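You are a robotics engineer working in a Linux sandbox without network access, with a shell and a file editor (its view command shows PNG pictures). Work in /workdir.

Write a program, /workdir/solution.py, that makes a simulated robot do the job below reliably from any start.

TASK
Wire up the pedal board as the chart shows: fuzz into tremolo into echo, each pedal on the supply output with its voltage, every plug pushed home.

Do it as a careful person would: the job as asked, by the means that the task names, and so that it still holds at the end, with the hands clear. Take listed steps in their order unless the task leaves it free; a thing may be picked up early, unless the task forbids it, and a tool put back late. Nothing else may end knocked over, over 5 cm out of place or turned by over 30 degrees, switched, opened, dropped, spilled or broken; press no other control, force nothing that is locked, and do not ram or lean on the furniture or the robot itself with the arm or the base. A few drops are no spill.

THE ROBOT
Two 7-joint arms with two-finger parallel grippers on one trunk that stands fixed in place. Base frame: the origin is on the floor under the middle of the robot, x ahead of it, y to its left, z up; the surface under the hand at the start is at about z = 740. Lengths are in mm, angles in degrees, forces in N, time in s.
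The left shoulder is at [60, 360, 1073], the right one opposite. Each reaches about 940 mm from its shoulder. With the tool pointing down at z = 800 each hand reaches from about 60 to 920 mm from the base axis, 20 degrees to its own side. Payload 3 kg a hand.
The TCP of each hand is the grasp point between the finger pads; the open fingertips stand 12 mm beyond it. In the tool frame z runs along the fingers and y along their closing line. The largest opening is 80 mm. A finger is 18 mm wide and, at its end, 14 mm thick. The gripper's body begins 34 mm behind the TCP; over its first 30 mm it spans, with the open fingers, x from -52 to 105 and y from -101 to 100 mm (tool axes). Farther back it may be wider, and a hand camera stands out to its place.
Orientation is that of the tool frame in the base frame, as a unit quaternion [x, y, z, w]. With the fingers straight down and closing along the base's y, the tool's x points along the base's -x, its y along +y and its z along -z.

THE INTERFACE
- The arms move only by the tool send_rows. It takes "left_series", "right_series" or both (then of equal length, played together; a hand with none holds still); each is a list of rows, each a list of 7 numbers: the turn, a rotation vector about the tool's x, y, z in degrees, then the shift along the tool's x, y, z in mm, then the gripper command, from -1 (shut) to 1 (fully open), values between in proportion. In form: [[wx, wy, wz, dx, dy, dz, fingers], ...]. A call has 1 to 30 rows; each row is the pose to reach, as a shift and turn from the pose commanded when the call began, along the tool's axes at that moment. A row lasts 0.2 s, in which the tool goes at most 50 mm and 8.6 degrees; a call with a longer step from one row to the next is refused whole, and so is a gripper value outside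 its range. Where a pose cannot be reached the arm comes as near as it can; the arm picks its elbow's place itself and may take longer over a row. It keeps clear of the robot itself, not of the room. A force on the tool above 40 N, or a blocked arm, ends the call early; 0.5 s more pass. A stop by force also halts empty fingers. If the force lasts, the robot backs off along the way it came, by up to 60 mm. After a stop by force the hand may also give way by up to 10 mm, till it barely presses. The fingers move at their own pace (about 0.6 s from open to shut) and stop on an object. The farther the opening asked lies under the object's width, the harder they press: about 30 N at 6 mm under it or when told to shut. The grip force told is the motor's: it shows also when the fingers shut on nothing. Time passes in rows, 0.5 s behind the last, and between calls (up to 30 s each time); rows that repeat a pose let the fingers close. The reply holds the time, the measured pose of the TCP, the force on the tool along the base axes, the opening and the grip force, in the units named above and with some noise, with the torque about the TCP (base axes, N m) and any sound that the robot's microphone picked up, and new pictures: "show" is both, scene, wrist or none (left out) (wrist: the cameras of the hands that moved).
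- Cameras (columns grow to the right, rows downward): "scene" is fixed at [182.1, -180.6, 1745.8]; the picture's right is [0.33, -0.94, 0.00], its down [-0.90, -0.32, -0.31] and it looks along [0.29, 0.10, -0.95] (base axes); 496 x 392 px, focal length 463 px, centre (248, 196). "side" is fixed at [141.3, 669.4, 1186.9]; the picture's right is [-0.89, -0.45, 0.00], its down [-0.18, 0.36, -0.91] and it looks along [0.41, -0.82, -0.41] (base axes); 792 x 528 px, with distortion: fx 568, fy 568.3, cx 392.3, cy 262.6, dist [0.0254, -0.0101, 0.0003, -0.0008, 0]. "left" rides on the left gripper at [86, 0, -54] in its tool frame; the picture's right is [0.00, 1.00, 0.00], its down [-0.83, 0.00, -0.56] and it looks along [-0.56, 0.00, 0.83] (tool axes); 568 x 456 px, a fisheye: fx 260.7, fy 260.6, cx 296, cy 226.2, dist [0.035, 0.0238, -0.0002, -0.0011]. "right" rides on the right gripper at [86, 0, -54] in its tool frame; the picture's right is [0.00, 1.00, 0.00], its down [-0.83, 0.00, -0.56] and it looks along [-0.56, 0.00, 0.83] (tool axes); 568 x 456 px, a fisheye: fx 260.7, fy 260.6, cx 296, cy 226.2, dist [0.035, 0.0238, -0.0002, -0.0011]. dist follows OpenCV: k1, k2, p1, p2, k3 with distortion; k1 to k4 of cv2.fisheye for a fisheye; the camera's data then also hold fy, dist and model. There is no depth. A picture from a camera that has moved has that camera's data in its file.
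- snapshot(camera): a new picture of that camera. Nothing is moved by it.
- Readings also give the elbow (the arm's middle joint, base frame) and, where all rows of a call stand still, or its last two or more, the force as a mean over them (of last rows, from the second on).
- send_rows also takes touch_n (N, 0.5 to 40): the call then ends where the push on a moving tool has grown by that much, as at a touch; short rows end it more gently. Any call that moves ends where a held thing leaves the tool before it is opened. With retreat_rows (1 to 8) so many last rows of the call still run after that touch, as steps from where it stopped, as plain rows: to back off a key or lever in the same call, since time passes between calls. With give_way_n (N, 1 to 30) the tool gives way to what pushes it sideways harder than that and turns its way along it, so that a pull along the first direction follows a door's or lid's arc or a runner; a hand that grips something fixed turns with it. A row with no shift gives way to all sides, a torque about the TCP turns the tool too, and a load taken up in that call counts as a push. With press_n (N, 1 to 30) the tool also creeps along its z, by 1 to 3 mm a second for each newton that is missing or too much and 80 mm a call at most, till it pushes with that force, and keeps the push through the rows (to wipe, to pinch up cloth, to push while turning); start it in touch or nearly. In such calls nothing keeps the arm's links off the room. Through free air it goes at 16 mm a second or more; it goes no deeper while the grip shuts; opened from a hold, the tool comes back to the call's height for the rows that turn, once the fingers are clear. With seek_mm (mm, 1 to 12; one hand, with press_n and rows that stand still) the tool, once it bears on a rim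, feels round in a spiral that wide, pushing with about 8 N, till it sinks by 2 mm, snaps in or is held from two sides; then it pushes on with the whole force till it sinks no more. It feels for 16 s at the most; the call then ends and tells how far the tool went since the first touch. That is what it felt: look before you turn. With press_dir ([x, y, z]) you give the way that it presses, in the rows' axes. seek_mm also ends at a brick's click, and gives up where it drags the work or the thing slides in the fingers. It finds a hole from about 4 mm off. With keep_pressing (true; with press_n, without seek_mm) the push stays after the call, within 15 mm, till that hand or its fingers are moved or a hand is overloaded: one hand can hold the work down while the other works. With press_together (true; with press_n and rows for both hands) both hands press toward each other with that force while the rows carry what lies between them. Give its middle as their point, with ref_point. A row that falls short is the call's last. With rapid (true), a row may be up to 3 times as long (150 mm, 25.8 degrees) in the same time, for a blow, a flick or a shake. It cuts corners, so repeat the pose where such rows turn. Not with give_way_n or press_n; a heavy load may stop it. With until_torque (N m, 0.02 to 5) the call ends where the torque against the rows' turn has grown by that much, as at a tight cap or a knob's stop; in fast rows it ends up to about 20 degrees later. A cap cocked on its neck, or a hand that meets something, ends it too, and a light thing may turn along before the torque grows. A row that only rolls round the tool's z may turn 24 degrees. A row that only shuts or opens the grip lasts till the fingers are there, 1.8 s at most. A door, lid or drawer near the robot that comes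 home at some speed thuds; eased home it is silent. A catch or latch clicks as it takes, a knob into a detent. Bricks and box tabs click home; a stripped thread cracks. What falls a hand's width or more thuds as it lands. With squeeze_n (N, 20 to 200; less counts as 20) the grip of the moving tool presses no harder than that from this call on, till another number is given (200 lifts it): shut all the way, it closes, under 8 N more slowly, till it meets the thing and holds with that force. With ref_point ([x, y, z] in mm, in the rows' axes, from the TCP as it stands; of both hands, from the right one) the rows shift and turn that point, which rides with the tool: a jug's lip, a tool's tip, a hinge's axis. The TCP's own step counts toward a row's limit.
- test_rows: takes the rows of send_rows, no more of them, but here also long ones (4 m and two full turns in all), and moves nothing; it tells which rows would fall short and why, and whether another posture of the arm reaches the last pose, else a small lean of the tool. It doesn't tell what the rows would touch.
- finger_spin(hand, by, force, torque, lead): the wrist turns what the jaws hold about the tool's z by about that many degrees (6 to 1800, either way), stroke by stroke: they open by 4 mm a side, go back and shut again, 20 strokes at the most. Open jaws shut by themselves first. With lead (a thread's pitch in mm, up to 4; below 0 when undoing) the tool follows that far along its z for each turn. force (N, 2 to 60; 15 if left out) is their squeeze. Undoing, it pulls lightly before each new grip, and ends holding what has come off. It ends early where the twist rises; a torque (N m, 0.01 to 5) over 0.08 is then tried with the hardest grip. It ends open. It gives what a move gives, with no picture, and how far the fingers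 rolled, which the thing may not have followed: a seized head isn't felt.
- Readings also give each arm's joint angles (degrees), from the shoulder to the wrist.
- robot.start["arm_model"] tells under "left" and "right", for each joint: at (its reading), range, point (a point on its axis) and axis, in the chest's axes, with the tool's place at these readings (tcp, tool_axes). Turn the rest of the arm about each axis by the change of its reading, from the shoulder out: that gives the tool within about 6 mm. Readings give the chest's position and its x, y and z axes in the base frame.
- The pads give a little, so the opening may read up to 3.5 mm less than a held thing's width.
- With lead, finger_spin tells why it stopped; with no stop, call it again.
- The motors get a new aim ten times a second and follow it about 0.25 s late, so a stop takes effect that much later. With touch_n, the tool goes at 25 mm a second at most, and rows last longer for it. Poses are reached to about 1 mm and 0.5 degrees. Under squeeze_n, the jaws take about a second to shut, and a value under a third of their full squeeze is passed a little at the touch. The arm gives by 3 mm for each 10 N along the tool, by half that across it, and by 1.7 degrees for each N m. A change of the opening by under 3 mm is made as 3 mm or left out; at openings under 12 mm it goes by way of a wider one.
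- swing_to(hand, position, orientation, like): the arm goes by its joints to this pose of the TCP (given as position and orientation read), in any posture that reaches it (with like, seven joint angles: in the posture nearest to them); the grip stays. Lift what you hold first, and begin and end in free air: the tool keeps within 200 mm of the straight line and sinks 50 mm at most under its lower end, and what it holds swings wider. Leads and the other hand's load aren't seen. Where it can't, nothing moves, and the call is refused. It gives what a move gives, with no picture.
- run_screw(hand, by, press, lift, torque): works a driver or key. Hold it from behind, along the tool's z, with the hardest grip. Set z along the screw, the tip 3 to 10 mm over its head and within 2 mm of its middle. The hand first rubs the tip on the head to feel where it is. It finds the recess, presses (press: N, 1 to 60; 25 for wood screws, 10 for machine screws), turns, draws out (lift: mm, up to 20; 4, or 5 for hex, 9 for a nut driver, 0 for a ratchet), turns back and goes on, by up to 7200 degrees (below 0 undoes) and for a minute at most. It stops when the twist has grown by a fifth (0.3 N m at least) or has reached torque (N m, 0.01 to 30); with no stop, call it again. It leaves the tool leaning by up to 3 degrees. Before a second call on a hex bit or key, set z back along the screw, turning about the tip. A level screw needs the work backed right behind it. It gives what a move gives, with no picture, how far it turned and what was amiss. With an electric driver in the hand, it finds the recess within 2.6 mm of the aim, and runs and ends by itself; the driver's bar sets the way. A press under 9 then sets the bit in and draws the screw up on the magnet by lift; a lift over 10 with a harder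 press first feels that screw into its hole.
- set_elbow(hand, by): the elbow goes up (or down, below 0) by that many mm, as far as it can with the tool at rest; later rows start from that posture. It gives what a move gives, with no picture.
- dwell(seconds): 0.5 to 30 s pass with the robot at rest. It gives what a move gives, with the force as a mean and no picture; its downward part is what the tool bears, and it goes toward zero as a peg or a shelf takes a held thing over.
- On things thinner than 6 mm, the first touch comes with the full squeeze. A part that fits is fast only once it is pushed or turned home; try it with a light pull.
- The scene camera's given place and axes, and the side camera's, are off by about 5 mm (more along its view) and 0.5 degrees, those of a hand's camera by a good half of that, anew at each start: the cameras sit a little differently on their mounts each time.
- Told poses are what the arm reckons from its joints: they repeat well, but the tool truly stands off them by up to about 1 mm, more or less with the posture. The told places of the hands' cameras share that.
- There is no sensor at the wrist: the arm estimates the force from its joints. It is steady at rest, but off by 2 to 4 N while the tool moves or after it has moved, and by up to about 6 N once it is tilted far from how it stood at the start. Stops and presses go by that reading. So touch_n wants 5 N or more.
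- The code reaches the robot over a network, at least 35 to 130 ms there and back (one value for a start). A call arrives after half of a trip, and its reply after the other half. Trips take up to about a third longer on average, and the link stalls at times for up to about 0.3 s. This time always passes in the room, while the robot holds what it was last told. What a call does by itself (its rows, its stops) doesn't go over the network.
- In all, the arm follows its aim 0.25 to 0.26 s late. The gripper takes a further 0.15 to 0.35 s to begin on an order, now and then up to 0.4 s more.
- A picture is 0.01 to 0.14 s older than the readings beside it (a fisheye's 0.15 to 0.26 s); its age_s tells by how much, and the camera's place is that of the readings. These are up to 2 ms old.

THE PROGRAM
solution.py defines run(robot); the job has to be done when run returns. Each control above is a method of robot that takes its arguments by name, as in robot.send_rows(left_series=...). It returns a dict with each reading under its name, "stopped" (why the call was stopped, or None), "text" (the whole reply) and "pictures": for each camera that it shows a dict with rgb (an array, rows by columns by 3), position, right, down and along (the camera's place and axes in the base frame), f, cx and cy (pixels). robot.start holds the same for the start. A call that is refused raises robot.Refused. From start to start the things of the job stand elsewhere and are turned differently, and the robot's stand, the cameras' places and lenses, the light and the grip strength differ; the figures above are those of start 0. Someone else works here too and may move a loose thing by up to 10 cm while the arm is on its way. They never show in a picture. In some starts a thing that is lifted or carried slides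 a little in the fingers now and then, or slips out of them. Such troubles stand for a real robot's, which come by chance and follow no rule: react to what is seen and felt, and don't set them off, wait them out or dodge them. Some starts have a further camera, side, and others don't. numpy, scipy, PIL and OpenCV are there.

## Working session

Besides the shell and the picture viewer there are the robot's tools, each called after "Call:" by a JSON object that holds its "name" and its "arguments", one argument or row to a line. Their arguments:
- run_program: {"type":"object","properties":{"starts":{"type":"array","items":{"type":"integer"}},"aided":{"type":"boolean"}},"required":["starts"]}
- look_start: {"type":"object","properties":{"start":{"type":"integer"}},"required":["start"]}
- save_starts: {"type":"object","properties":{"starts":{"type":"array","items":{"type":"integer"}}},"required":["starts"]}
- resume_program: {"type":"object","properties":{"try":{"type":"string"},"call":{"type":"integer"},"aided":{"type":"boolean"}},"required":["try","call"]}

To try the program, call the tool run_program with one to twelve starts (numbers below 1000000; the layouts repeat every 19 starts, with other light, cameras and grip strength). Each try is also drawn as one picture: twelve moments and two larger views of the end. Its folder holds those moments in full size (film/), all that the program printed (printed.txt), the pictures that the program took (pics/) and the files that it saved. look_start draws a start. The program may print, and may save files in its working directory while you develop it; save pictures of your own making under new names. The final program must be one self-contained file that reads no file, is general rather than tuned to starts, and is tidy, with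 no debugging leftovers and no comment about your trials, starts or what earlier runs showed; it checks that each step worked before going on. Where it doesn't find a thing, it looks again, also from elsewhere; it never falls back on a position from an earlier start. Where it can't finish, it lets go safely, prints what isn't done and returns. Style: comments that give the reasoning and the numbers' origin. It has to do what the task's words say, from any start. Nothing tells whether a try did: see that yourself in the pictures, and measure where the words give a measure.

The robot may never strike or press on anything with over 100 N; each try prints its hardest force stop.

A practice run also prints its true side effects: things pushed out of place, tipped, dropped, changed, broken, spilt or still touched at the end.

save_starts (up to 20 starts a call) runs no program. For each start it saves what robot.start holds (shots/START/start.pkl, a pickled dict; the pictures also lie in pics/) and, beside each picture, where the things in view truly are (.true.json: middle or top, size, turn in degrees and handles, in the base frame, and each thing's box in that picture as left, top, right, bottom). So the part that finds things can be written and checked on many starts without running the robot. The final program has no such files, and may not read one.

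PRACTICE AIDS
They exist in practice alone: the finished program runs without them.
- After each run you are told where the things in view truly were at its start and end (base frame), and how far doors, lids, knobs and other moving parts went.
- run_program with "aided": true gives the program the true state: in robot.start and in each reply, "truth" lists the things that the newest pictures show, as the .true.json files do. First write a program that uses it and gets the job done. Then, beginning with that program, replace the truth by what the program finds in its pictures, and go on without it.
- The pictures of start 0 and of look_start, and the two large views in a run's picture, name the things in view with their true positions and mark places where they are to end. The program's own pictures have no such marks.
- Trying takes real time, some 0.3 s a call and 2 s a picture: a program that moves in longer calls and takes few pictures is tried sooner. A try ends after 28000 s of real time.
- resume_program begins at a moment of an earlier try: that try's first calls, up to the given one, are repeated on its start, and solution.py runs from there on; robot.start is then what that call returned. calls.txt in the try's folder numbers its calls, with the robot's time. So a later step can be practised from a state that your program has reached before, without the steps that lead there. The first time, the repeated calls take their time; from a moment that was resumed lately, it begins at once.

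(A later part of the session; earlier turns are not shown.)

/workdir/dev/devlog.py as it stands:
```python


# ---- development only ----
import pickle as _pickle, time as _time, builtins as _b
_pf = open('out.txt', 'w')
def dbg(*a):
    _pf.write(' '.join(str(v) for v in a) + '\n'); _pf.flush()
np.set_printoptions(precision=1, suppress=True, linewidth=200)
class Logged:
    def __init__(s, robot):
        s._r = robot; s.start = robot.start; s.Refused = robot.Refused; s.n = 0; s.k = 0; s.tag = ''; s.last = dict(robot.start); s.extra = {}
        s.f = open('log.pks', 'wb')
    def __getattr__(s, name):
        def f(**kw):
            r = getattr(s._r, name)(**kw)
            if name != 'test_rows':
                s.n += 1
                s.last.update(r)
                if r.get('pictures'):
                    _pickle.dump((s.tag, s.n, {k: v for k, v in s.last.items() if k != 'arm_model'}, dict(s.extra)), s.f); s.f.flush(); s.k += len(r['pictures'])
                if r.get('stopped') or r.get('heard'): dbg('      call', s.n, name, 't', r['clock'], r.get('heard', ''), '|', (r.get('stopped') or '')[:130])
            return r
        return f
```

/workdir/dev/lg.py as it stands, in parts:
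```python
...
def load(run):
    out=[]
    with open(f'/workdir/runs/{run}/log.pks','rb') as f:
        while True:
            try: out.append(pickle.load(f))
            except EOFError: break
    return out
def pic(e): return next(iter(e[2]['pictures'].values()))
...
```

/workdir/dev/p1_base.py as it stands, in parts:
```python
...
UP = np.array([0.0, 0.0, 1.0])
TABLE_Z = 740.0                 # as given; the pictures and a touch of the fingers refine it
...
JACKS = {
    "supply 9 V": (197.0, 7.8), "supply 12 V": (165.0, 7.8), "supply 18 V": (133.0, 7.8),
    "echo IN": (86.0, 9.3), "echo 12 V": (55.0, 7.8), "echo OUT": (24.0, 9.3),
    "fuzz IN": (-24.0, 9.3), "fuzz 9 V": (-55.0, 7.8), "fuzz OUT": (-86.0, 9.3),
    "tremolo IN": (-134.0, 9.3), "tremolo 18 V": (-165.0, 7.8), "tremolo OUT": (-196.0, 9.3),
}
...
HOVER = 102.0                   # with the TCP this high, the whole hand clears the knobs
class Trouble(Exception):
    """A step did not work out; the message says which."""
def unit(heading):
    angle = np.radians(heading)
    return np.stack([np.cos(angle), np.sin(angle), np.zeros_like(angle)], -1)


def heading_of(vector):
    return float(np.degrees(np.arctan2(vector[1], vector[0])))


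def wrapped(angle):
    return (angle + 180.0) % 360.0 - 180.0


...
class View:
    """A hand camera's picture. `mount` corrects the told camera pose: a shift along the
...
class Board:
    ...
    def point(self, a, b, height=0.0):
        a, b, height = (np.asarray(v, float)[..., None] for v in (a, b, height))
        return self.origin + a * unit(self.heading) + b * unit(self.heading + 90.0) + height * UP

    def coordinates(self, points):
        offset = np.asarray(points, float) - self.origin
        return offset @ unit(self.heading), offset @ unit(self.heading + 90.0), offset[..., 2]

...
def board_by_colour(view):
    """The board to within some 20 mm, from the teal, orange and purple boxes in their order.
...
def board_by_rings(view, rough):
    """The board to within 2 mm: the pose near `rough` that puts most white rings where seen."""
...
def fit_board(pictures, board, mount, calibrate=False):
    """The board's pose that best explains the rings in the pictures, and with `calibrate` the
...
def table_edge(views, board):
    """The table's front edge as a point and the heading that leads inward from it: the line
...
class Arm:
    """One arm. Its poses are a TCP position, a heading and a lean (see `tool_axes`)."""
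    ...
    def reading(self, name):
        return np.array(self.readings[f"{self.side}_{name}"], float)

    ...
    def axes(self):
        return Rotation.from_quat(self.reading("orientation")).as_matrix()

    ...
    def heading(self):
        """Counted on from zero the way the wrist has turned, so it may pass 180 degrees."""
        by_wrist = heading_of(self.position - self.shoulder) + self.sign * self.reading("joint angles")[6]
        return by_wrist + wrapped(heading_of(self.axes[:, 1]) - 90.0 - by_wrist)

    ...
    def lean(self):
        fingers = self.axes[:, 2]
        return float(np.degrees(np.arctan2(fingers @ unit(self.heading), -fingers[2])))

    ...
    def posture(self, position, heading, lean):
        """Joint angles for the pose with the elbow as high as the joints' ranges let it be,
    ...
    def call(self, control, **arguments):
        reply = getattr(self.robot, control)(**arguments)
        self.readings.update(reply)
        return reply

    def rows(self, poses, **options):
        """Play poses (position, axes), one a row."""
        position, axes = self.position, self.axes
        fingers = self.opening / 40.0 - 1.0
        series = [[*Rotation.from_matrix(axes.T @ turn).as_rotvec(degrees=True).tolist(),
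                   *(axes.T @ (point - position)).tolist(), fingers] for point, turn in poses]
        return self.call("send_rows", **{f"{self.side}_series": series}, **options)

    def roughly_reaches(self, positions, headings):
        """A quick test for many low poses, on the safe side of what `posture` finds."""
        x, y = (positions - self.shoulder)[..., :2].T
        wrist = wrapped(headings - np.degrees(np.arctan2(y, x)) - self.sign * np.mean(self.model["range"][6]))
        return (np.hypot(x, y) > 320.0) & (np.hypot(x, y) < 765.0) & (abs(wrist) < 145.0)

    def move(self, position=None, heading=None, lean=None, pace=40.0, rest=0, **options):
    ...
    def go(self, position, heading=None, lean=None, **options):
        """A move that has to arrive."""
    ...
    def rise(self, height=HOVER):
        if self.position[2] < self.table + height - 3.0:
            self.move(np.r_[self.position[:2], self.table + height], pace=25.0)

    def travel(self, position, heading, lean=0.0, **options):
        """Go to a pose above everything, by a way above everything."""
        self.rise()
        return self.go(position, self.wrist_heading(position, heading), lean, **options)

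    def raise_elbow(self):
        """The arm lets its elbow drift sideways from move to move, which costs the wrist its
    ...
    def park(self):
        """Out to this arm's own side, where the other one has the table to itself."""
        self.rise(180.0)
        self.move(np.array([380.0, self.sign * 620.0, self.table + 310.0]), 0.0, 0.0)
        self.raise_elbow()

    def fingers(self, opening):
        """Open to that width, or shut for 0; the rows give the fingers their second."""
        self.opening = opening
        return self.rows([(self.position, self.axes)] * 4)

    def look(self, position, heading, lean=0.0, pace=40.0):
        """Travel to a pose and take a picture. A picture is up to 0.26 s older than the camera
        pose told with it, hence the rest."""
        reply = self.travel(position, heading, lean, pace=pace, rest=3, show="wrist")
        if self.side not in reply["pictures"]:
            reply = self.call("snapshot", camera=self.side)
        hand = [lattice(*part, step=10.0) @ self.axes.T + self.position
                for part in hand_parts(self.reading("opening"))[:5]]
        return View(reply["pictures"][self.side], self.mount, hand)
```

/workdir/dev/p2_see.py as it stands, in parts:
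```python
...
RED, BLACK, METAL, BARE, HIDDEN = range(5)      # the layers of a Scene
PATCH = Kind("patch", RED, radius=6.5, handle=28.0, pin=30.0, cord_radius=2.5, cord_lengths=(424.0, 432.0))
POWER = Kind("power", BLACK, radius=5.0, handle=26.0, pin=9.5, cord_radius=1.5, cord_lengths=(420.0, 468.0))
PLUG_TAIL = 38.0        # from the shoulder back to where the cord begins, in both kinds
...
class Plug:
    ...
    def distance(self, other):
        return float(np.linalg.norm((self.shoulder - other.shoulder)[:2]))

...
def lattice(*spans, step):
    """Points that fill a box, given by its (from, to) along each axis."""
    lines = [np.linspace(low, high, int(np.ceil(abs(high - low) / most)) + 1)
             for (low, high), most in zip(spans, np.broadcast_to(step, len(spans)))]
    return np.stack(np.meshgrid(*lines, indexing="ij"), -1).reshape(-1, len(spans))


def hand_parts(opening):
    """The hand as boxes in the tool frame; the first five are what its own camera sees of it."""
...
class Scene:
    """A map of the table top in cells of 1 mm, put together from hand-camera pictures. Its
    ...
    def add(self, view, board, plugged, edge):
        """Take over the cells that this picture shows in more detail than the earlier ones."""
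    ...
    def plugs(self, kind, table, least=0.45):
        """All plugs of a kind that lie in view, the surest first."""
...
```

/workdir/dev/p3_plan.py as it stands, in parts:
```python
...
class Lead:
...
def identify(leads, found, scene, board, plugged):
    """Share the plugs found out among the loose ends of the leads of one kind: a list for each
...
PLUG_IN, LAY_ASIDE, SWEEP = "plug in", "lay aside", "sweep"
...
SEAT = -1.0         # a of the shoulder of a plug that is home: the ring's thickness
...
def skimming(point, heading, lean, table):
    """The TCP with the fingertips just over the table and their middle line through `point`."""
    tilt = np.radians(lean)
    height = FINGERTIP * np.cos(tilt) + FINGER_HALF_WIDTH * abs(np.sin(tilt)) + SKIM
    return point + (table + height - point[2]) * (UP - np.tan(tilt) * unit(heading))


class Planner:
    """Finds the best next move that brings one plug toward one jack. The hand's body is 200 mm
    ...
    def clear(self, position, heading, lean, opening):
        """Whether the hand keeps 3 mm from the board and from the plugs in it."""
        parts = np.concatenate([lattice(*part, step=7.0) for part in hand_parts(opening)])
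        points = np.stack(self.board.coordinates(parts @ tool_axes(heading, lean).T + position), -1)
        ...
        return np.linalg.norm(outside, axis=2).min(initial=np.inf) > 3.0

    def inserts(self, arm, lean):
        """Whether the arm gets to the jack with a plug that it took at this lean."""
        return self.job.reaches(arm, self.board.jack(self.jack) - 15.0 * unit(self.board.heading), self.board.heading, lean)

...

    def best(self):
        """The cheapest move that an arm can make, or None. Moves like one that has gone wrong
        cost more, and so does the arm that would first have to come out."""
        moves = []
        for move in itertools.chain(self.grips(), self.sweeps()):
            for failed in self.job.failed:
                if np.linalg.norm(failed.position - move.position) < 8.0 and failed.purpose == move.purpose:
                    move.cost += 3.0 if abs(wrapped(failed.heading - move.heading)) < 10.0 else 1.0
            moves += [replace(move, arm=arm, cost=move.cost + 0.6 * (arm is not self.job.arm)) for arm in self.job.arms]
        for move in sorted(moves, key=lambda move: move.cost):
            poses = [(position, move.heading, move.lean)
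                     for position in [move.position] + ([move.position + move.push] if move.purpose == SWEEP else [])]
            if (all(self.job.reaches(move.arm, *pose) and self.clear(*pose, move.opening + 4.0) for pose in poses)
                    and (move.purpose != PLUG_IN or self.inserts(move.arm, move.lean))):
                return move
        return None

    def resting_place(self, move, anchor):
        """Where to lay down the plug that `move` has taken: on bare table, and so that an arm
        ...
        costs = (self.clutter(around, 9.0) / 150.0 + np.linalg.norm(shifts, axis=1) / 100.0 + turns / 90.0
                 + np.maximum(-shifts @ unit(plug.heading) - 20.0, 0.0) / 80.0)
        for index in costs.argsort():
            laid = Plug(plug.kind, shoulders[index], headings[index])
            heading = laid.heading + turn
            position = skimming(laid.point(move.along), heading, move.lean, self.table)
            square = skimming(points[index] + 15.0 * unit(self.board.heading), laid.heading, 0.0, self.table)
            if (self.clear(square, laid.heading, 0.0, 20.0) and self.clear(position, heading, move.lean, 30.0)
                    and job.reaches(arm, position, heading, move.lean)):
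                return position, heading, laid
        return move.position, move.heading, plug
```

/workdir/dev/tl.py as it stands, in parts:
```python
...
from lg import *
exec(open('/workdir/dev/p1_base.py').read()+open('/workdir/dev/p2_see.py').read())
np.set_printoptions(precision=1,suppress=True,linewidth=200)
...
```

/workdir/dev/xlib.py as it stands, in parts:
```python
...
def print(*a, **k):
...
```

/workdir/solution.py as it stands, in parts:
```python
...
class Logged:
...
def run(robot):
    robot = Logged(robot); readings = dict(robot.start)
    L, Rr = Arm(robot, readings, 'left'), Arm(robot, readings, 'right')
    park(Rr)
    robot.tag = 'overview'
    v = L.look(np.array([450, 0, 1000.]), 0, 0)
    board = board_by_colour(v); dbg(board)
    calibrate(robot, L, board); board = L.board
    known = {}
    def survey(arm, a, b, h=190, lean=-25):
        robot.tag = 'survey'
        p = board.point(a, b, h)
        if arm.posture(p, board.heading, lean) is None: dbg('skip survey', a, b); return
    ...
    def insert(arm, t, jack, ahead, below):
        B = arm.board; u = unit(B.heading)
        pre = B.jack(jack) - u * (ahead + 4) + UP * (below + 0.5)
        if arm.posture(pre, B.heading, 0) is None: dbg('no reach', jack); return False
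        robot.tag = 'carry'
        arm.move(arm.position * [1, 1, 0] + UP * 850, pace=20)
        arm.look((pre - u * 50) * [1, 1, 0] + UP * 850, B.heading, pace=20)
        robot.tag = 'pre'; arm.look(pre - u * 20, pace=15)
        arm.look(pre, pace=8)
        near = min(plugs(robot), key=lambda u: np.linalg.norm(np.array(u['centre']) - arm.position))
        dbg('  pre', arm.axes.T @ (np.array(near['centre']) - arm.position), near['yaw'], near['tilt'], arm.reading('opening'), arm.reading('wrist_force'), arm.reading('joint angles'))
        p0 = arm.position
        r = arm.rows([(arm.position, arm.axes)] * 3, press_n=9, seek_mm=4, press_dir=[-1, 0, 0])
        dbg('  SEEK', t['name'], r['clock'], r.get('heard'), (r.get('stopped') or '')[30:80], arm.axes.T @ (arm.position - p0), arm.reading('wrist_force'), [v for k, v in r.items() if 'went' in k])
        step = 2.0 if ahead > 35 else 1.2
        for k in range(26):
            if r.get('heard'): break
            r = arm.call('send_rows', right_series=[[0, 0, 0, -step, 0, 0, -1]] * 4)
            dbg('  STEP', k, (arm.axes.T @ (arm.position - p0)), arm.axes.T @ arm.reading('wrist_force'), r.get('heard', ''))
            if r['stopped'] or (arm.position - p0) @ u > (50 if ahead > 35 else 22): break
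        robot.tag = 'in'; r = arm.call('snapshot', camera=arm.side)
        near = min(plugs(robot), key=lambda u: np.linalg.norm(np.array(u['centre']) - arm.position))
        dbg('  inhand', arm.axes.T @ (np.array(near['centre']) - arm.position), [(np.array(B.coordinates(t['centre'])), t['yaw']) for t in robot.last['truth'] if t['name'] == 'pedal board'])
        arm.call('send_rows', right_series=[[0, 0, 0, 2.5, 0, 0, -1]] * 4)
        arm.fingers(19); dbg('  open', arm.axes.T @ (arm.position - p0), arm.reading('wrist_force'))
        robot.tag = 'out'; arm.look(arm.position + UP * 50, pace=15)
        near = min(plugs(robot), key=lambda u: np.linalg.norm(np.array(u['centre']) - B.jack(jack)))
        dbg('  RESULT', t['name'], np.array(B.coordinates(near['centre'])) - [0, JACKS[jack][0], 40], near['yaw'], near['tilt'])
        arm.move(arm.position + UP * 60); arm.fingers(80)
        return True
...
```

```bash
cd /workdir; python3 - <<'E'
s=open('dev/p3_plan.py').read()
s=s.replace('''    def best(self):
        """The cheapest move that an arm can make, or None.''','''    def best(self, arms):
        """The cheapest move that one of the arms can make, or None.''').replace("for arm in self.job.arms]\n        for move in sorted","for arm in arms]\n        for move in sorted")
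s=s.replace("all(self.job.reaches(move.arm, *pose) and self.clear(*pose, move.opening + 4.0) for pose in poses)","all(self.clear(*pose, move.opening + 4.0) and move.arm.reaches(*pose) for pose in poses)")
s=s.replace("self.job.reaches(arm, self.board.jack","arm.reaches(self.board.jack").replace("job.reaches(arm, position","arm.reaches(position")
open('dev/p3_plan.py','w').write(s)
s=open('dev/p1_base.py').read()
s=s.replace('''    def roughly_reaches(self, positions, headings):
        """A quick test for many low poses, on the safe side of what `posture` finds."""
        x, y = (positions - self.shoulder)[..., :2].T
        wrist = wrapped(headings - np.degrees(np.arctan2(y, x)) - self.sign * np.mean(self.model["range"][6]))
        return (np.hypot(x, y) > 320.0) & (np.hypot(x, y) < 765.0) & (abs(wrist) < 145.0)
''','''    def roughly_reaches(self, positions, headings, slack=0.0):
        """A quick test for many low poses. It is on the safe side of what `posture` finds for an
        upright hand, and with a `slack` of 1 on the other side, for any lean used here."""
        x, y = (positions - self.shoulder)[..., :2].T
        wrist = wrapped(headings - np.degrees(np.arctan2(y, x)) - self.sign * np.mean(self.model["range"][6]))
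        return (abs(np.hypot(x, y) - 542.0) < 222.0 + 130.0 * slack) & (abs(wrist) < 145.0 + 20.0 * slack)

    def reaches(self, position, heading, lean):
        """Whether the hand can get to the pose from above, without the elbow far to one side."""
        if not self.roughly_reaches(position, heading, slack=1.0):
            return False
        for z in {position[2], max(position[2], self.table + HOVER)}:
            angles = self.posture(np.r_[position[:2], z], heading, lean)
            if angles is None or abs(angles[2]) > 35.0:
                return False
        return True
''')
open('dev/p1_base.py','w').write(s)
E
cat > dev/p4_job.py <<'E'


# ---------------------------------------------------------------------------------------------
# The job
# ---------------------------------------------------------------------------------------------
# What the chart shows, each lead with its right-hand jack first. Short leads come before the
# long ones that will lie over them.
CONNECTIONS = [(PATCH, ("tremolo IN", "fuzz OUT")), (POWER, ("fuzz 9 V", "supply 9 V")),
               (PATCH, ("tremolo OUT", "echo IN")), (POWER, ("echo 12 V", "supply 12 V")),
               (POWER, ("tremolo 18 V", "supply 18 V"))]

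# Poses of the hand for looking: a, b, height, heading from the board's, lean.
CALIBRATION_POSES = [(-90, 0, 130, 0, 10), (-70, 110, 110, 0, 0), (-90, 130, 120, -35, 10), (-120, 0, 105, 0, 25),
                     (-40, 0, 150, 0, -10), (-70, -110, 110, 0, 0), (-90, -130, 120, 35, 10)]
BOARD_POSES = [(-100, 0, 125, 0, 10), (-70, 70, 115, 0, 5), (-70, -70, 115, 0, 5)]
# At a lean of -25 the camera looks about straight down, with the hand out of its way.
SURVEY_POSES = [(-60, 170, 190, 0, -25), (-60, -110, 190, 0, -25), (-60, -400, 190, 0, -25)]
FURTHER_POSES = [(60, -400, 190, 0, -25), (-130, -250, 150, 0, -20), (-130, 30, 150, 0, -20), (-30, 300, 150, 0, -15)]
CARRY = 112.0       # height of the TCP with a plug


class Job:
    def __init__(self, robot):
        readings = dict(robot.start)
        self.arms = [Arm(robot, readings, side) for side in ("left", "right")]
        self.arm = self.arms[0]     # the one that is out over the table; the other is parked
        self.board = self.edge = self.scene = None
        self.leads = [Lead(kind, [None, None]) for kind, _ in CONNECTIONS]
        self.plugged = set()        # jacks with a plug in them
        self.lying = []             # the loose plugs that the last survey saw
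        self.failed = []            # moves that went wrong
        self.robot = robot  #D

    def use(self, arm):
        if arm is not self.arm:
            self.arm.park()
            self.arm = arm

    # ---- Looking ----------------------------------------------------------------------------
    def look(self, a, b, height, turn, lean, arms=None):
        """A picture from a pose in board coordinates, or from as near to it as an arm gets."""
        position, heading = self.board.point(a, b, height), self.board.heading + turn
        for shift in (0.0, -25.0, 25.0, -50.0, 50.0, -100.0, 100.0, -150.0):
            for arm in arms or sorted(self.arms, key=lambda arm: arm is not self.arm):
                nearer = position + shift * unit(heading_of(position - arm.shoulder))
                if arm.reaches(nearer, heading, lean):
                    self.use(arm)
                    return arm.look(nearer, heading, lean)
        raise Trouble("no arm reaches a place to look from")

    def refit(self, views, rough=None):
        """Bring the board's pose up to date, and give the jacks whose rings were seen."""
        rough = rough or self.board
        rough = Board(np.r_[rough.origin[:2], self.arm.table], rough.heading)
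        board, _, seen = fit_board([view.picture for view in views], rough, self.arm.mount)
        if seen:
            self.board = board
        self.note()  #D
        return seen

    def find_board(self):
        """From high up by the pedals' colours, then from near by the rings of the jacks."""
        self.robot.tag = 'overview'  #D
        for x, y in ((450.0, 0.0), (400.0, 150.0), (400.0, -150.0), (520.0, 0.0)):
            rough = board_by_colour(self.arm.look(np.array([x, y, TABLE_Z + 260.0]), 0.0))
            if rough is not None:
                self.board = rough
                self.board = board_by_rings(self.look(*CALIBRATION_POSES[0], arms=[self.arm]), rough)
                return
        raise Trouble("the pedal board is not to be seen")

    def calibrate(self, arm):
        """The told camera pose is some 3 mm off, a jack's hole 7 mm wide. The rings, seen from
        several sides, tell how the camera sits. They must still be free for that."""
        self.robot.tag = 'cal'  #D
        views = [self.look(*pose, arms=[arm]) for pose in CALIBRATION_POSES]
        board, mount, seen = fit_board([view.picture for view in views], self.board, arm.mount, calibrate=True)
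        if len(seen) < len(JACKS) - 2:
            raise Trouble("the jacks are not where the board was")
        self.board, arm.mount, arm.table = board, mount, board.origin[2]
        self.note(); dbg(arm.side, 'calibrated', board.origin, round(board.heading, 1), np.round(mount, 2) * 10, len(seen))

    def check_board(self):
        """Make sure that the board is where it was, and find it again if it is not."""
        free = set(JACKS) - self.plugged
        for again in (False, True):
            if again:
                dbg('  BOARD LOST')
                self.find_board()
            self.robot.tag = 'board'  #D
            for pose in BOARD_POSES:
                view = self.look(*pose)
                seen = self.refit([view])
                if len(seen & free) >= 0.7 * len(free):
                    return view
                dbg('  board: few rings', len(seen), 'of', len(free))
        raise Trouble("too few of the jacks are to be seen")

    def survey(self, thorough):
        """Map the table anew and find the leads' loose plugs in the map."""
        self.arm.opening = 80.0
        views = [self.check_board()]
        self.robot.tag = 'survey'  #D
        for poses in (SURVEY_POSES, FURTHER_POSES):
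            for pose in poses:
                views.append(self.look(*pose))
                self.note()  #D
            self.edge = self.edge or table_edge(views[1:], self.board)
            self.scene = Scene()
            for view in views:
                self.scene.add(view, self.board, self.plugged, self.edge)
            found = {kind: self.scene.plugs(kind, self.board.origin[2]) for kind in (PATCH, POWER)}
            if not thorough and all(len(found[kind]) == sum(len(lead.ends) for lead in self.leads if lead.kind is kind)
                                    for kind in found):
                break
        self.lying = []
        for kind in found:
            leads = [lead for lead in self.leads if lead.kind is kind and lead.ends]
            if any(None in lead.ends for lead in leads):    # pairs made with a plug missing may be wrong
                for lead in leads:
                    lead.ends = lead.ends if lead.jacks else [None, None]
            if leads:
                for lead, share in zip(leads, identify(leads, found[kind], self.scene, self.board, self.plugged)):
                    lead.ends = [plug or end for plug, end in zip(share, lead.ends)]
                    self.lying += [plug for plug in share if plug]
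        self.report(found)  #D

    def look_closely(self, lead, plug, move):
        """The plug as seen from just above, right before the hand comes down."""
        self.use(move.arm)
        arm = self.arm
        above = np.r_[move.position[:2], arm.table + HOVER]
        arm.travel(above, move.heading, move.lean)
        arm.raise_elbow()
        self.robot.tag = 'close'  #D
        self.scene.add(arm.look(above, move.heading, move.lean), self.board, self.plugged, self.edge)
        self.note()  #D
        near = [other for other in self.scene.plugs(plug.kind, arm.table, least=0.35)
                if other.distance(plug) < 10.0 and abs(wrapped(other.heading - plug.heading)) < 30.0]
        if not near:
            raise Trouble(f"the {plug.kind.name} plug is no longer where it lay")
        self.lying[self.lying.index(plug)] = lead.ends[lead.ends.index(plug)] = near[0]
        return near[0]

    # ---- Choosing ---------------------------------------------------------------------------
    def wanted_jack(self, lead, plug):
        """The jack for this plug, and both jacks of its lead; None if the lead has to wait. Only
        one lead of a kind is half done at a time, so that its loose plug can be told."""
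        if lead.jacks:
            return next(jack for jack in lead.jacks if jack not in self.plugged), lead.jacks
        if any(other.kind is lead.kind and other.jacks and other.ends for other in self.leads):
            return None
        jacks = next(jacks for kind, jacks in CONNECTIONS if kind is lead.kind and not self.plugged & set(jacks))
        mate = lead.ends[1 - lead.ends.index(plug)] or plug
        # Of two plugs side by side the right one goes to the right jack: the cord stays uncrossed.
        return jacks[int((mate.shoulder - plug.shoulder) @ unit(plug.heading + 90.0) < 0.0)], jacks

    def choose(self):
        """The easiest of all loose plugs, with its lead, its jacks and the move for it."""
        options = []
        for lead in self.leads:
            for plug in lead.ends:
                wanted = plug in self.lying and self.wanted_jack(lead, plug)
                if wanted:
                    jack, jacks = wanted
                    unsure = any(other.kind is lead.kind and None in other.ends for other in self.leads)
                    bias = (np.linalg.norm(plug.shoulder - self.board.jack(jack)) / 200.0 + 10.0 * unsure
                            + 2.0 * CONNECTIONS.index((lead.kind, jacks)) - 4.0 * bool(lead.jacks))
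                    if not lead.jacks:      # a lead near the board is in the others' way, and they in its
                        bias -= np.mean([self.board.coordinates(end.shoulder)[0] for end in lead.ends if end]) / 30.0
                    options.append((bias, lead, plug, jack, jacks))
        least, best = np.inf, None
        for bias, lead, plug, jack, jacks in sorted(options, key=lambda option: option[0]):
            move = Planner(self, plug, jack).best(self.arms) if bias < least else None
            if move: dbg('    option', plug.kind.name, self.ab(plug), jack, round(bias, 1), move.purpose, round(move.cost, 1))
            if move and bias + move.cost < least:
                least, best = bias + move.cost, (lead, plug, jack, jacks, move)
        if best is None:
            raise Trouble("no loose plug is in sight and within reach")
        return best

    # ---- Acting -----------------------------------------------------------------------------
    def lower(self, position, heading, lean):
        """Come down from above, feeling for anything in the way. Gives how far short it ends."""
        arm = self.arm
        arm.travel(np.r_[position[:2], arm.table + HOVER], heading, lean, pace=25.0)
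        if not arm.move(position + 12.0 * UP, pace=15.0, touch_n=10.0)["stopped"]:
            if arm.move(position, pace=2.0, touch_n=7.0)["stopped"]:
                arm.move(arm.position + UP)
        return arm.position[2] - position[2]

    def sweep(self, plug, move):
        arm = self.arm
        arm.fingers(0.0)
        if self.lower(move.position, move.heading, move.lean) > 5.5:
            raise Trouble("the fingers came down on something")
        start = arm.position
        arm.move(start + move.push, pace=5.0, touch_n=12.0)
        swept = replace(plug, shoulder=plug.shoulder + (arm.position - start) * [1.0, 1.0, 0.0])
        arm.move(arm.position - 5.0 * unit(heading_of(move.push)) + 5.0 * UP)
        arm.rise()
        return swept

    def grasp(self, plug, move):
        """Take the plug. Gives the TCP's height above its axis if it is held square and alone."""
        arm = self.arm
        arm.opening = move.opening
        short = self.lower(move.position, move.heading, move.lean)
        if short > 5.5:
            raise Trouble("the fingers came down on something")
        arm.fingers(0.0)
        width = arm.reading("opening")
        dbg('    grasp short', round(short, 1), 'width', width, 'force', arm.reading('wrist_force'), self.inhand(plug))
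        if width < 2.0:
            raise Trouble(f"the fingers missed the {plug.kind.name} plug")
        # The pads give by about 1.4 mm on a handle.
        return arm.position[2] - plug.shoulder[2] if abs(width + 1.4 - 2 * plug.kind.radius) < 1.2 else None

    def holding(self):
        return self.arm.opening == 0.0 and self.arm.reading("opening") > 2.0

    def carry(self, position, heading, lean):
        self.arm.rise(CARRY)
        if self.holding():
            self.arm.travel(position, heading, lean, pace=22.0)
        if not self.holding():
            raise Trouble("the plug slipped out of the fingers")

    def lay_aside(self, planner, move, lead):
        arm = self.arm
        anchor = next((self.board.jack(jack) - PLUG_TAIL * unit(self.board.heading)
                       for jack in self.plugged.intersection(lead.jacks)), None)
        position, heading, laid = planner.resting_place(move, anchor)
        dbg('    lay at', self.ab(laid))
        self.carry(np.r_[position[:2], arm.table + HOVER], heading, move.lean)
        self.lower(position + UP, heading, move.lean)
        arm.fingers(2 * laid.kind.radius + 8.0)
        arm.rise()
        return laid

    def plug_in(self, plug, move, jack, above_axis):
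        """Carry the plug to its jack and push it in. False if it is still in the hand, outside."""
        arm, kind, b = self.arm, plug.kind, JACKS[jack][0]
        ahead = -move.along - above_axis * np.tan(np.radians(move.lean))    # the shoulder, of the TCP
        # The cord is drawn along well before the board, and the plug comes to the jack from there.
        waypoint = self.board.point(-150.0, b, CARRY)
        if arm.reaches(waypoint, self.board.heading, move.lean):
            self.carry(waypoint, self.board.heading, move.lean)
        self.robot.tag = 'jack'  #D
        # The hand hides what is straight before it, so it looks from the side.
        for side in (-np.sign(b), np.sign(b)):
            if jack in self.refit([self.look(-65.0, b + 55.0 * side, CARRY, 0.0, move.lean, arms=[arm])]):
                break
        else:
            dbg('    jack not seen'); return False
        way = unit(self.board.heading)
        home = self.board.jack(jack) + (SEAT - ahead) * way + (above_axis + 0.5) * UP
        before = home - (kind.pin + 7.0) * way
        self.carry(np.r_[(before - 8.0 * way)[:2], arm.table + HOVER], self.board.heading, move.lean)
        arm.move(before - 8.0 * way, pace=12.0, touch_n=10.0)
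        self.robot.tag = 'pre'  #D
        arm.go(before, self.board.heading, move.lean, pace=4.0, rest=1)
        arm.call('snapshot', camera=arm.side); dbg('    pre', self.inhand(plug), arm.reading('opening'), arm.reading('wrist_force'), arm.reading('joint angles'))
        # 9 N slide the pin in as far as the jack's spring.
        reply = arm.rows([(arm.position, arm.axes)] * 3, press_n=9.0, seek_mm=5.0, press_dir=(arm.axes.T @ way).tolist())
        depth = kind.pin + (arm.position - home) @ way
        dbg('    seek depth', round(depth, 1), 'off', np.array(self.board.coordinates(arm.position)) - self.board.coordinates(home), (reply['stopped'] or '')[31:75], reply.get('heard', ''))
        if depth < 2.5:
            arm.move(before - 8.0 * way, pace=8.0)
            return False
        snapped = "snap" in str(reply.get("heard")) or self.push_home(home)
        arm.fingers(2 * kind.radius + 7.0)
        arm.rise()
        self.robot.tag = 'in'; self.look(10, b, 110, 0, -25, arms=[arm]); dbg('    RESULT', jack, snapped, self.seated(jack))  #D
        return True

    def push_home(self, home):
        """Push past the spring, by way rather than by force: the board slides at about 20 N.
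        The arm gives by 1.5 mm under the plug's friction, so the first push goes 2 mm over."""
        arm, way = self.arm, unit(self.board.heading)
        at_rest, length = arm.reading("wrist_force"), (home - arm.position) @ way + 2.0
        for _ in range(4):
            reply = arm.move(arm.position + length * way, pace=2.5, rest=1)
            force = (at_rest - arm.reading("wrist_force")) @ way
            snapped, length = "snap" in str(reply.get("heard")), 2.5
            dbg('      push', round((arm.position - home) @ way, 1), 'F', round(force, 1), reply.get('heard', ''), (reply['stopped'] or '')[:60])
            if snapped or reply["stopped"] or force > 22.0:
                break
        arm.move(arm.position - 2.5 * way)
        return snapped

    def step(self, thorough):
        """Look at the table, and make one move with one plug."""
        self.survey(thorough)
        lead, plug, jack, jacks, move = self.choose()
        try:
            plug = self.look_closely(lead, plug, move)
            planner = Planner(self, plug, jack)
            planned = planner.best([self.arm])
            if planned is None:
                raise Trouble("the hand can't get at the plug")
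            move, index = planned, lead.ends.index(plug)
            dbg('  MOVE', round(self.arm.readings['clock']), self.arm.side, move.purpose, plug.kind.name, self.ab(plug), '->', jack, 'cost', round(move.cost, 1), 'along', move.along, 'slant', round(wrapped(move.heading - plug.heading)), 'lean', move.lean, move.push if move.push is not None else '')
            if move.purpose == SWEEP:
                lead.ends[index] = self.sweep(plug, move)
                return
            above_axis = self.grasp(plug, move)
            if move.purpose == PLUG_IN and above_axis is not None and self.plug_in(plug, move, jack, above_axis):
                self.plugged.add(jack)
                lead.jacks = jacks
                del lead.ends[index]
                self.failed.clear()
            else:
                lead.ends[index] = self.lay_aside(planner, move, lead)
        except Trouble:
            self.failed.append(move)
            raise

    def let_go(self):
        """Put down whatever the hand holds, right below it but clear of the board, and rise."""
        arm = self.arm
        if self.holding():
            a, b, _ = self.board.coordinates(arm.position)
            if arm.position[2] > arm.table + 25.0:
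                arm.move(arm.position - 40.0 * unit(self.board.heading), pace=10.0)
                arm.rise()
                arm.move(self.board.point(min(a, -130.0), b, HOVER), pace=22.0)
                arm.move(skimming(arm.position, arm.heading, 0.0, arm.table + 2.0), lean=0.0, pace=10.0, touch_n=7.0)
            arm.fingers(arm.reading("opening") + 9.0)
        arm.rise()

    def run(self):
        self.arms[1].park()
        self.find_board()
        for arm in self.arms:
            self.calibrate(arm)
        thorough, troubles = True, 0
        for _ in range(45):
            if not any(lead.ends for lead in self.leads) or troubles > 8:
                break
            try:
                self.step(thorough)
                thorough = False
            except Trouble as trouble:
                print(trouble)
                dbg('  TROUBLE', trouble)
                self.let_go()
                thorough, troubles = True, troubles + 1
        self.final()  #D
        self.arm.park()


def run(robot):
    robot = Logged(robot)  #D
    Job(robot).run()
E
cat > dev/devjob.py <<'E'

def _truth(self): return [t for t in self.robot.last.get('truth', []) if 'plug' in t['name']]
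def _note(self):
    self.robot.extra[self.arm.side] = (self.board.origin, self.board.heading, self.arm.mount); self.robot.extra['plugged'] = set(self.plugged)
def _ab(self, p):
    if p is None: return '-'
    a, b, _ = self.board.coordinates(p.shoulder); return '(%d,%d,%d)' % (a, b, wrapped(p.heading - self.board.heading))
def _report(self, found):
    dbg('SURVEY', round(self.arm.readings['clock']), 'pic', self.robot.e, 'board', self.board.origin[:2], round(self.board.heading, 1), ' | '.join(l.kind.name[1] + ' ' + ' '.join(self.ab(e) + ('' if e in self.lying else '?') + ('' if e is None or e.score > .7 else '%.2f' % e.score) for e in l.ends) for l in self.leads if l.ends), 'extra', [self.ab(p) for k in found for p in found[k] if p not in self.lying])
    im = render(self.scene, self.lying); cv2.imwrite('scene%03d.jpg' % self.robot.e, im[..., ::-1])
def render(sc, plugs):
    w = np.argwhere(sc.detail > 0); lo, hi = w.min(0), w.max(0); l = sc.layers[lo[0]:hi[0], lo[1]:hi[1]]
    im = np.ascontiguousarray(np.clip(l[...,RED,None]*[255,40,40]+l[...,METAL,None]*[60,200,255]*(1-l[...,BLACK,None])+l[...,BARE,None]*[230,220,190]+l[...,HIDDEN,None]*[90,90,130]+np.clip(1-l.sum(2),0,1)[...,None]*[60,120,60],0,255).astype(np.uint8))
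    P = lambda p: (int(round(p[1]-sc.CORNER[1]-lo[1])), int(round(p[0]-sc.CORNER[0]-lo[0])))
    for p in plugs: cv2.line(im, P(p.point(-p.kind.handle)), P(p.point(0)), (0,255,0), 1); cv2.circle(im, P(p.point(0)), 3, (0,160,0), 1)
    return im[::-1, ::-1]
def _inhand(self, plug):
    T = _truth(self); arm = self.arm
    if not T: return ''
    t = min(T, key=lambda u: np.linalg.norm(np.array(u['centre']) - arm.position))
    return '%s yaw %d tilt %s' % (arm.axes.T @ (np.array(t['centre']) - arm.position), wrapped(2 * (t['yaw'] - 90 - arm.heading)) / 2, t['tilt'])
def _seated(self, jack):
    T = _truth(self)
    if not T: return ''
    t = min(T, key=lambda u: np.linalg.norm(np.array(u['centre']) - self.board.jack(jack)))
    return np.array(self.board.coordinates(t['centre'])) - [-3.4 if 'red' in t['name'] else -13.8, JACKS[jack][0], 40]
def _final(self):
    self.robot.tag = 'final'; self.arm.opening = 80.
    for b in (140, 0, -140):
        self.look(10, b, 110, 0, -25); self.note()
        dbg('FINAL', [(j, self.seated(j)) for j in self.plugged if abs(JACKS[j][0] - b) <= 70])
    print('plugged', len(self.plugged), 'clock', round(self.arm.readings['clock']), 'pics', self.robot.k, 'calls', self.robot.n)
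Job.note, Job.ab, Job.report, Job.inhand, Job.seated, Job.final = _note, _ab, _report, _inhand, _seated, _final
E
sed -i 's/s.n = 0; s.k = 0;/s.n = 0; s.k = 0; s.e = 0;/; s/s.k += len(r\[.pictures.\])/s.k += len(r["pictures"]); s.e += 1/' dev/devlog.py
cat > dev/build.sh <<'E'
cd /workdir/dev; cat p1_base.py p2_see.py p3_plan.py p4_job.py devlog.py devjob.py > ../solution.py; python3 -m py_compile ../solution.py
E
sh dev/build.sh; grep -n "s.e" dev/devlog.py | head -3
cat > dev/t2.py <<'E'
import sys,time,pickle; sys.path.insert(0,'/workdir/dev')
from lg import *
import os; os.chdir('/tmp')
exec(open('/workdir/solution.py').read())
def dbg(*a): print(*a)
def view_of(e):
    sd=side(e); r=e[2]; ax=Rotation.from_quat(r[sd+'_orientation']).as_matrix()
    o,h,m=e[3][sd][:3]
    hand=[lattice(*p,step=10.)@ax.T+r[sd+'_position'] for p in hand_parts(r[sd+'_opening'])[:5]]
    return View(pic(e),m,hand),Board(o*[1,1,0]+UP*740,h)
class R: start=pickle.load(open('/workdir/shots/0/start.pkl','rb')); e=0
for run in sys.argv[1:]:
    L=load(run); job=Job(R()); vs=[view_of(e) for e in L if e[0]=='survey'][:5]
    job.board=vs[0][1]; views=[v for v,_ in vs]
    it=iter(views[1:4]+views[2:5]+views[:1]); job.check_board=lambda: views[0]; job.look=lambda *a,**k: next(it); job.note=lambda:0
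    t=time.time(); job.survey(True); t1=time.time(); c=job.choose(); t2=time.time()
    m=c[-1]; print(run,job.ab(c[1]),c[2],m.purpose,m.arm.side,round(m.heading-c[1].heading),m.lean,m.along,'t',round(t1-t,1),round(t2-t1,1))
    if m.purpose==LAY_ASIDE: print('  rest',job.ab(Planner(job,c[1],c[2]).resting_place(m,None)[2]),time.time()-t2)
E
python3 dev/t2.py 008_start0 009_start6 010_start9
```

```text
11:        s._r = robot; s.start = robot.start; s.Refused = robot.Refused; s.n = 0; s.k = 0; s.e = 0; s.tag = ''; s.last = dict(robot.start); s.extra = {}
20:                    _pickle.dump((s.tag, s.n, {k: v for k, v in s.last.items() if k != 'arm_model'}, dict(s.extra)), s.f); s.f.flush(); s.k += len(r["pictures"]); s.e += 1
  identify patch 4 of 4 cost 76 traces 4
  identify power 6 of 6 cost 127 traces 6
SURVEY 0 pic 0 board [547.5  -7.1] 4.4 a (-45,252,90) (-85,251,90) | o (-185,-382,170) (-193,-421,170) | a (-197,250,89) (-155,250,87) | o (-250,-304,-168) (-242,-343,-168) | o (-76,150,81) (-27,149,81) extra []
    option patch (-85,251,90) fuzz OUT 3.9 plug in 1.1
    option patch (-45,252,90) tremolo IN 4.1 plug in 0.0
008_start0 (-45,252,90) tremolo IN plug in left 0 0.0 -15.0 t 17.8 0.2
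  identify patch 4 of 4 cost 36 traces 4
  identify power 5 of 6 cost 204 traces 5
SURVEY 0 pic 0 board [550.8   2.2] -2.2 a (-221,108,128) (-191,135,125) | o (-111,-348,-167) (-101,-387,-167) | a (-70,173,59) (-105,193,59) | o (-134,-487,-141) (-158,-455,-142) | o (-89,3,104) -? extra []
    option patch (-105,193,59) fuzz OUT 4.4 plug in 0.0
009_start6 (-105,193,59) fuzz OUT plug in left 0 0.0 -15.0 t 18.1 0.1
  identify patch 5 of 4 cost 146 traces 5
  identify power 6 of 6 cost 128 traces 6
SURVEY 0 pic 0 board [ 643.6 -158.3] 3.7 a (-112,171,76)0.64 (-72,168,77)0.56 | o (-165,-319,-170) (-171,-279,-171) | a (-121,293,98) (-160,287,98) | o (-152,-366,178) (-153,-406,179) | o (-75,83,84) (-115,84,84)0.61 extra ['(-85,91,77)']
    option patch (-112,171,76) fuzz OUT 4.5 lay aside 4.3
    option patch (-72,168,77) tremolo IN 4.7 lay aside 4.5
    option power (-75,83,84) fuzz 9 V 6.0 sweep 7.7
    option power (-115,84,84) supply 9 V 6.0 sweep 8.7
    option patch (-160,287,98) fuzz OUT 6.7 plug in 0.6
    option patch (-121,293,98) tremolo IN 6.9 plug in 0.6
010_start9 (-160,287,98) fuzz OUT plug in right 0 0.0 -15.0 t 20.1 0.5
```

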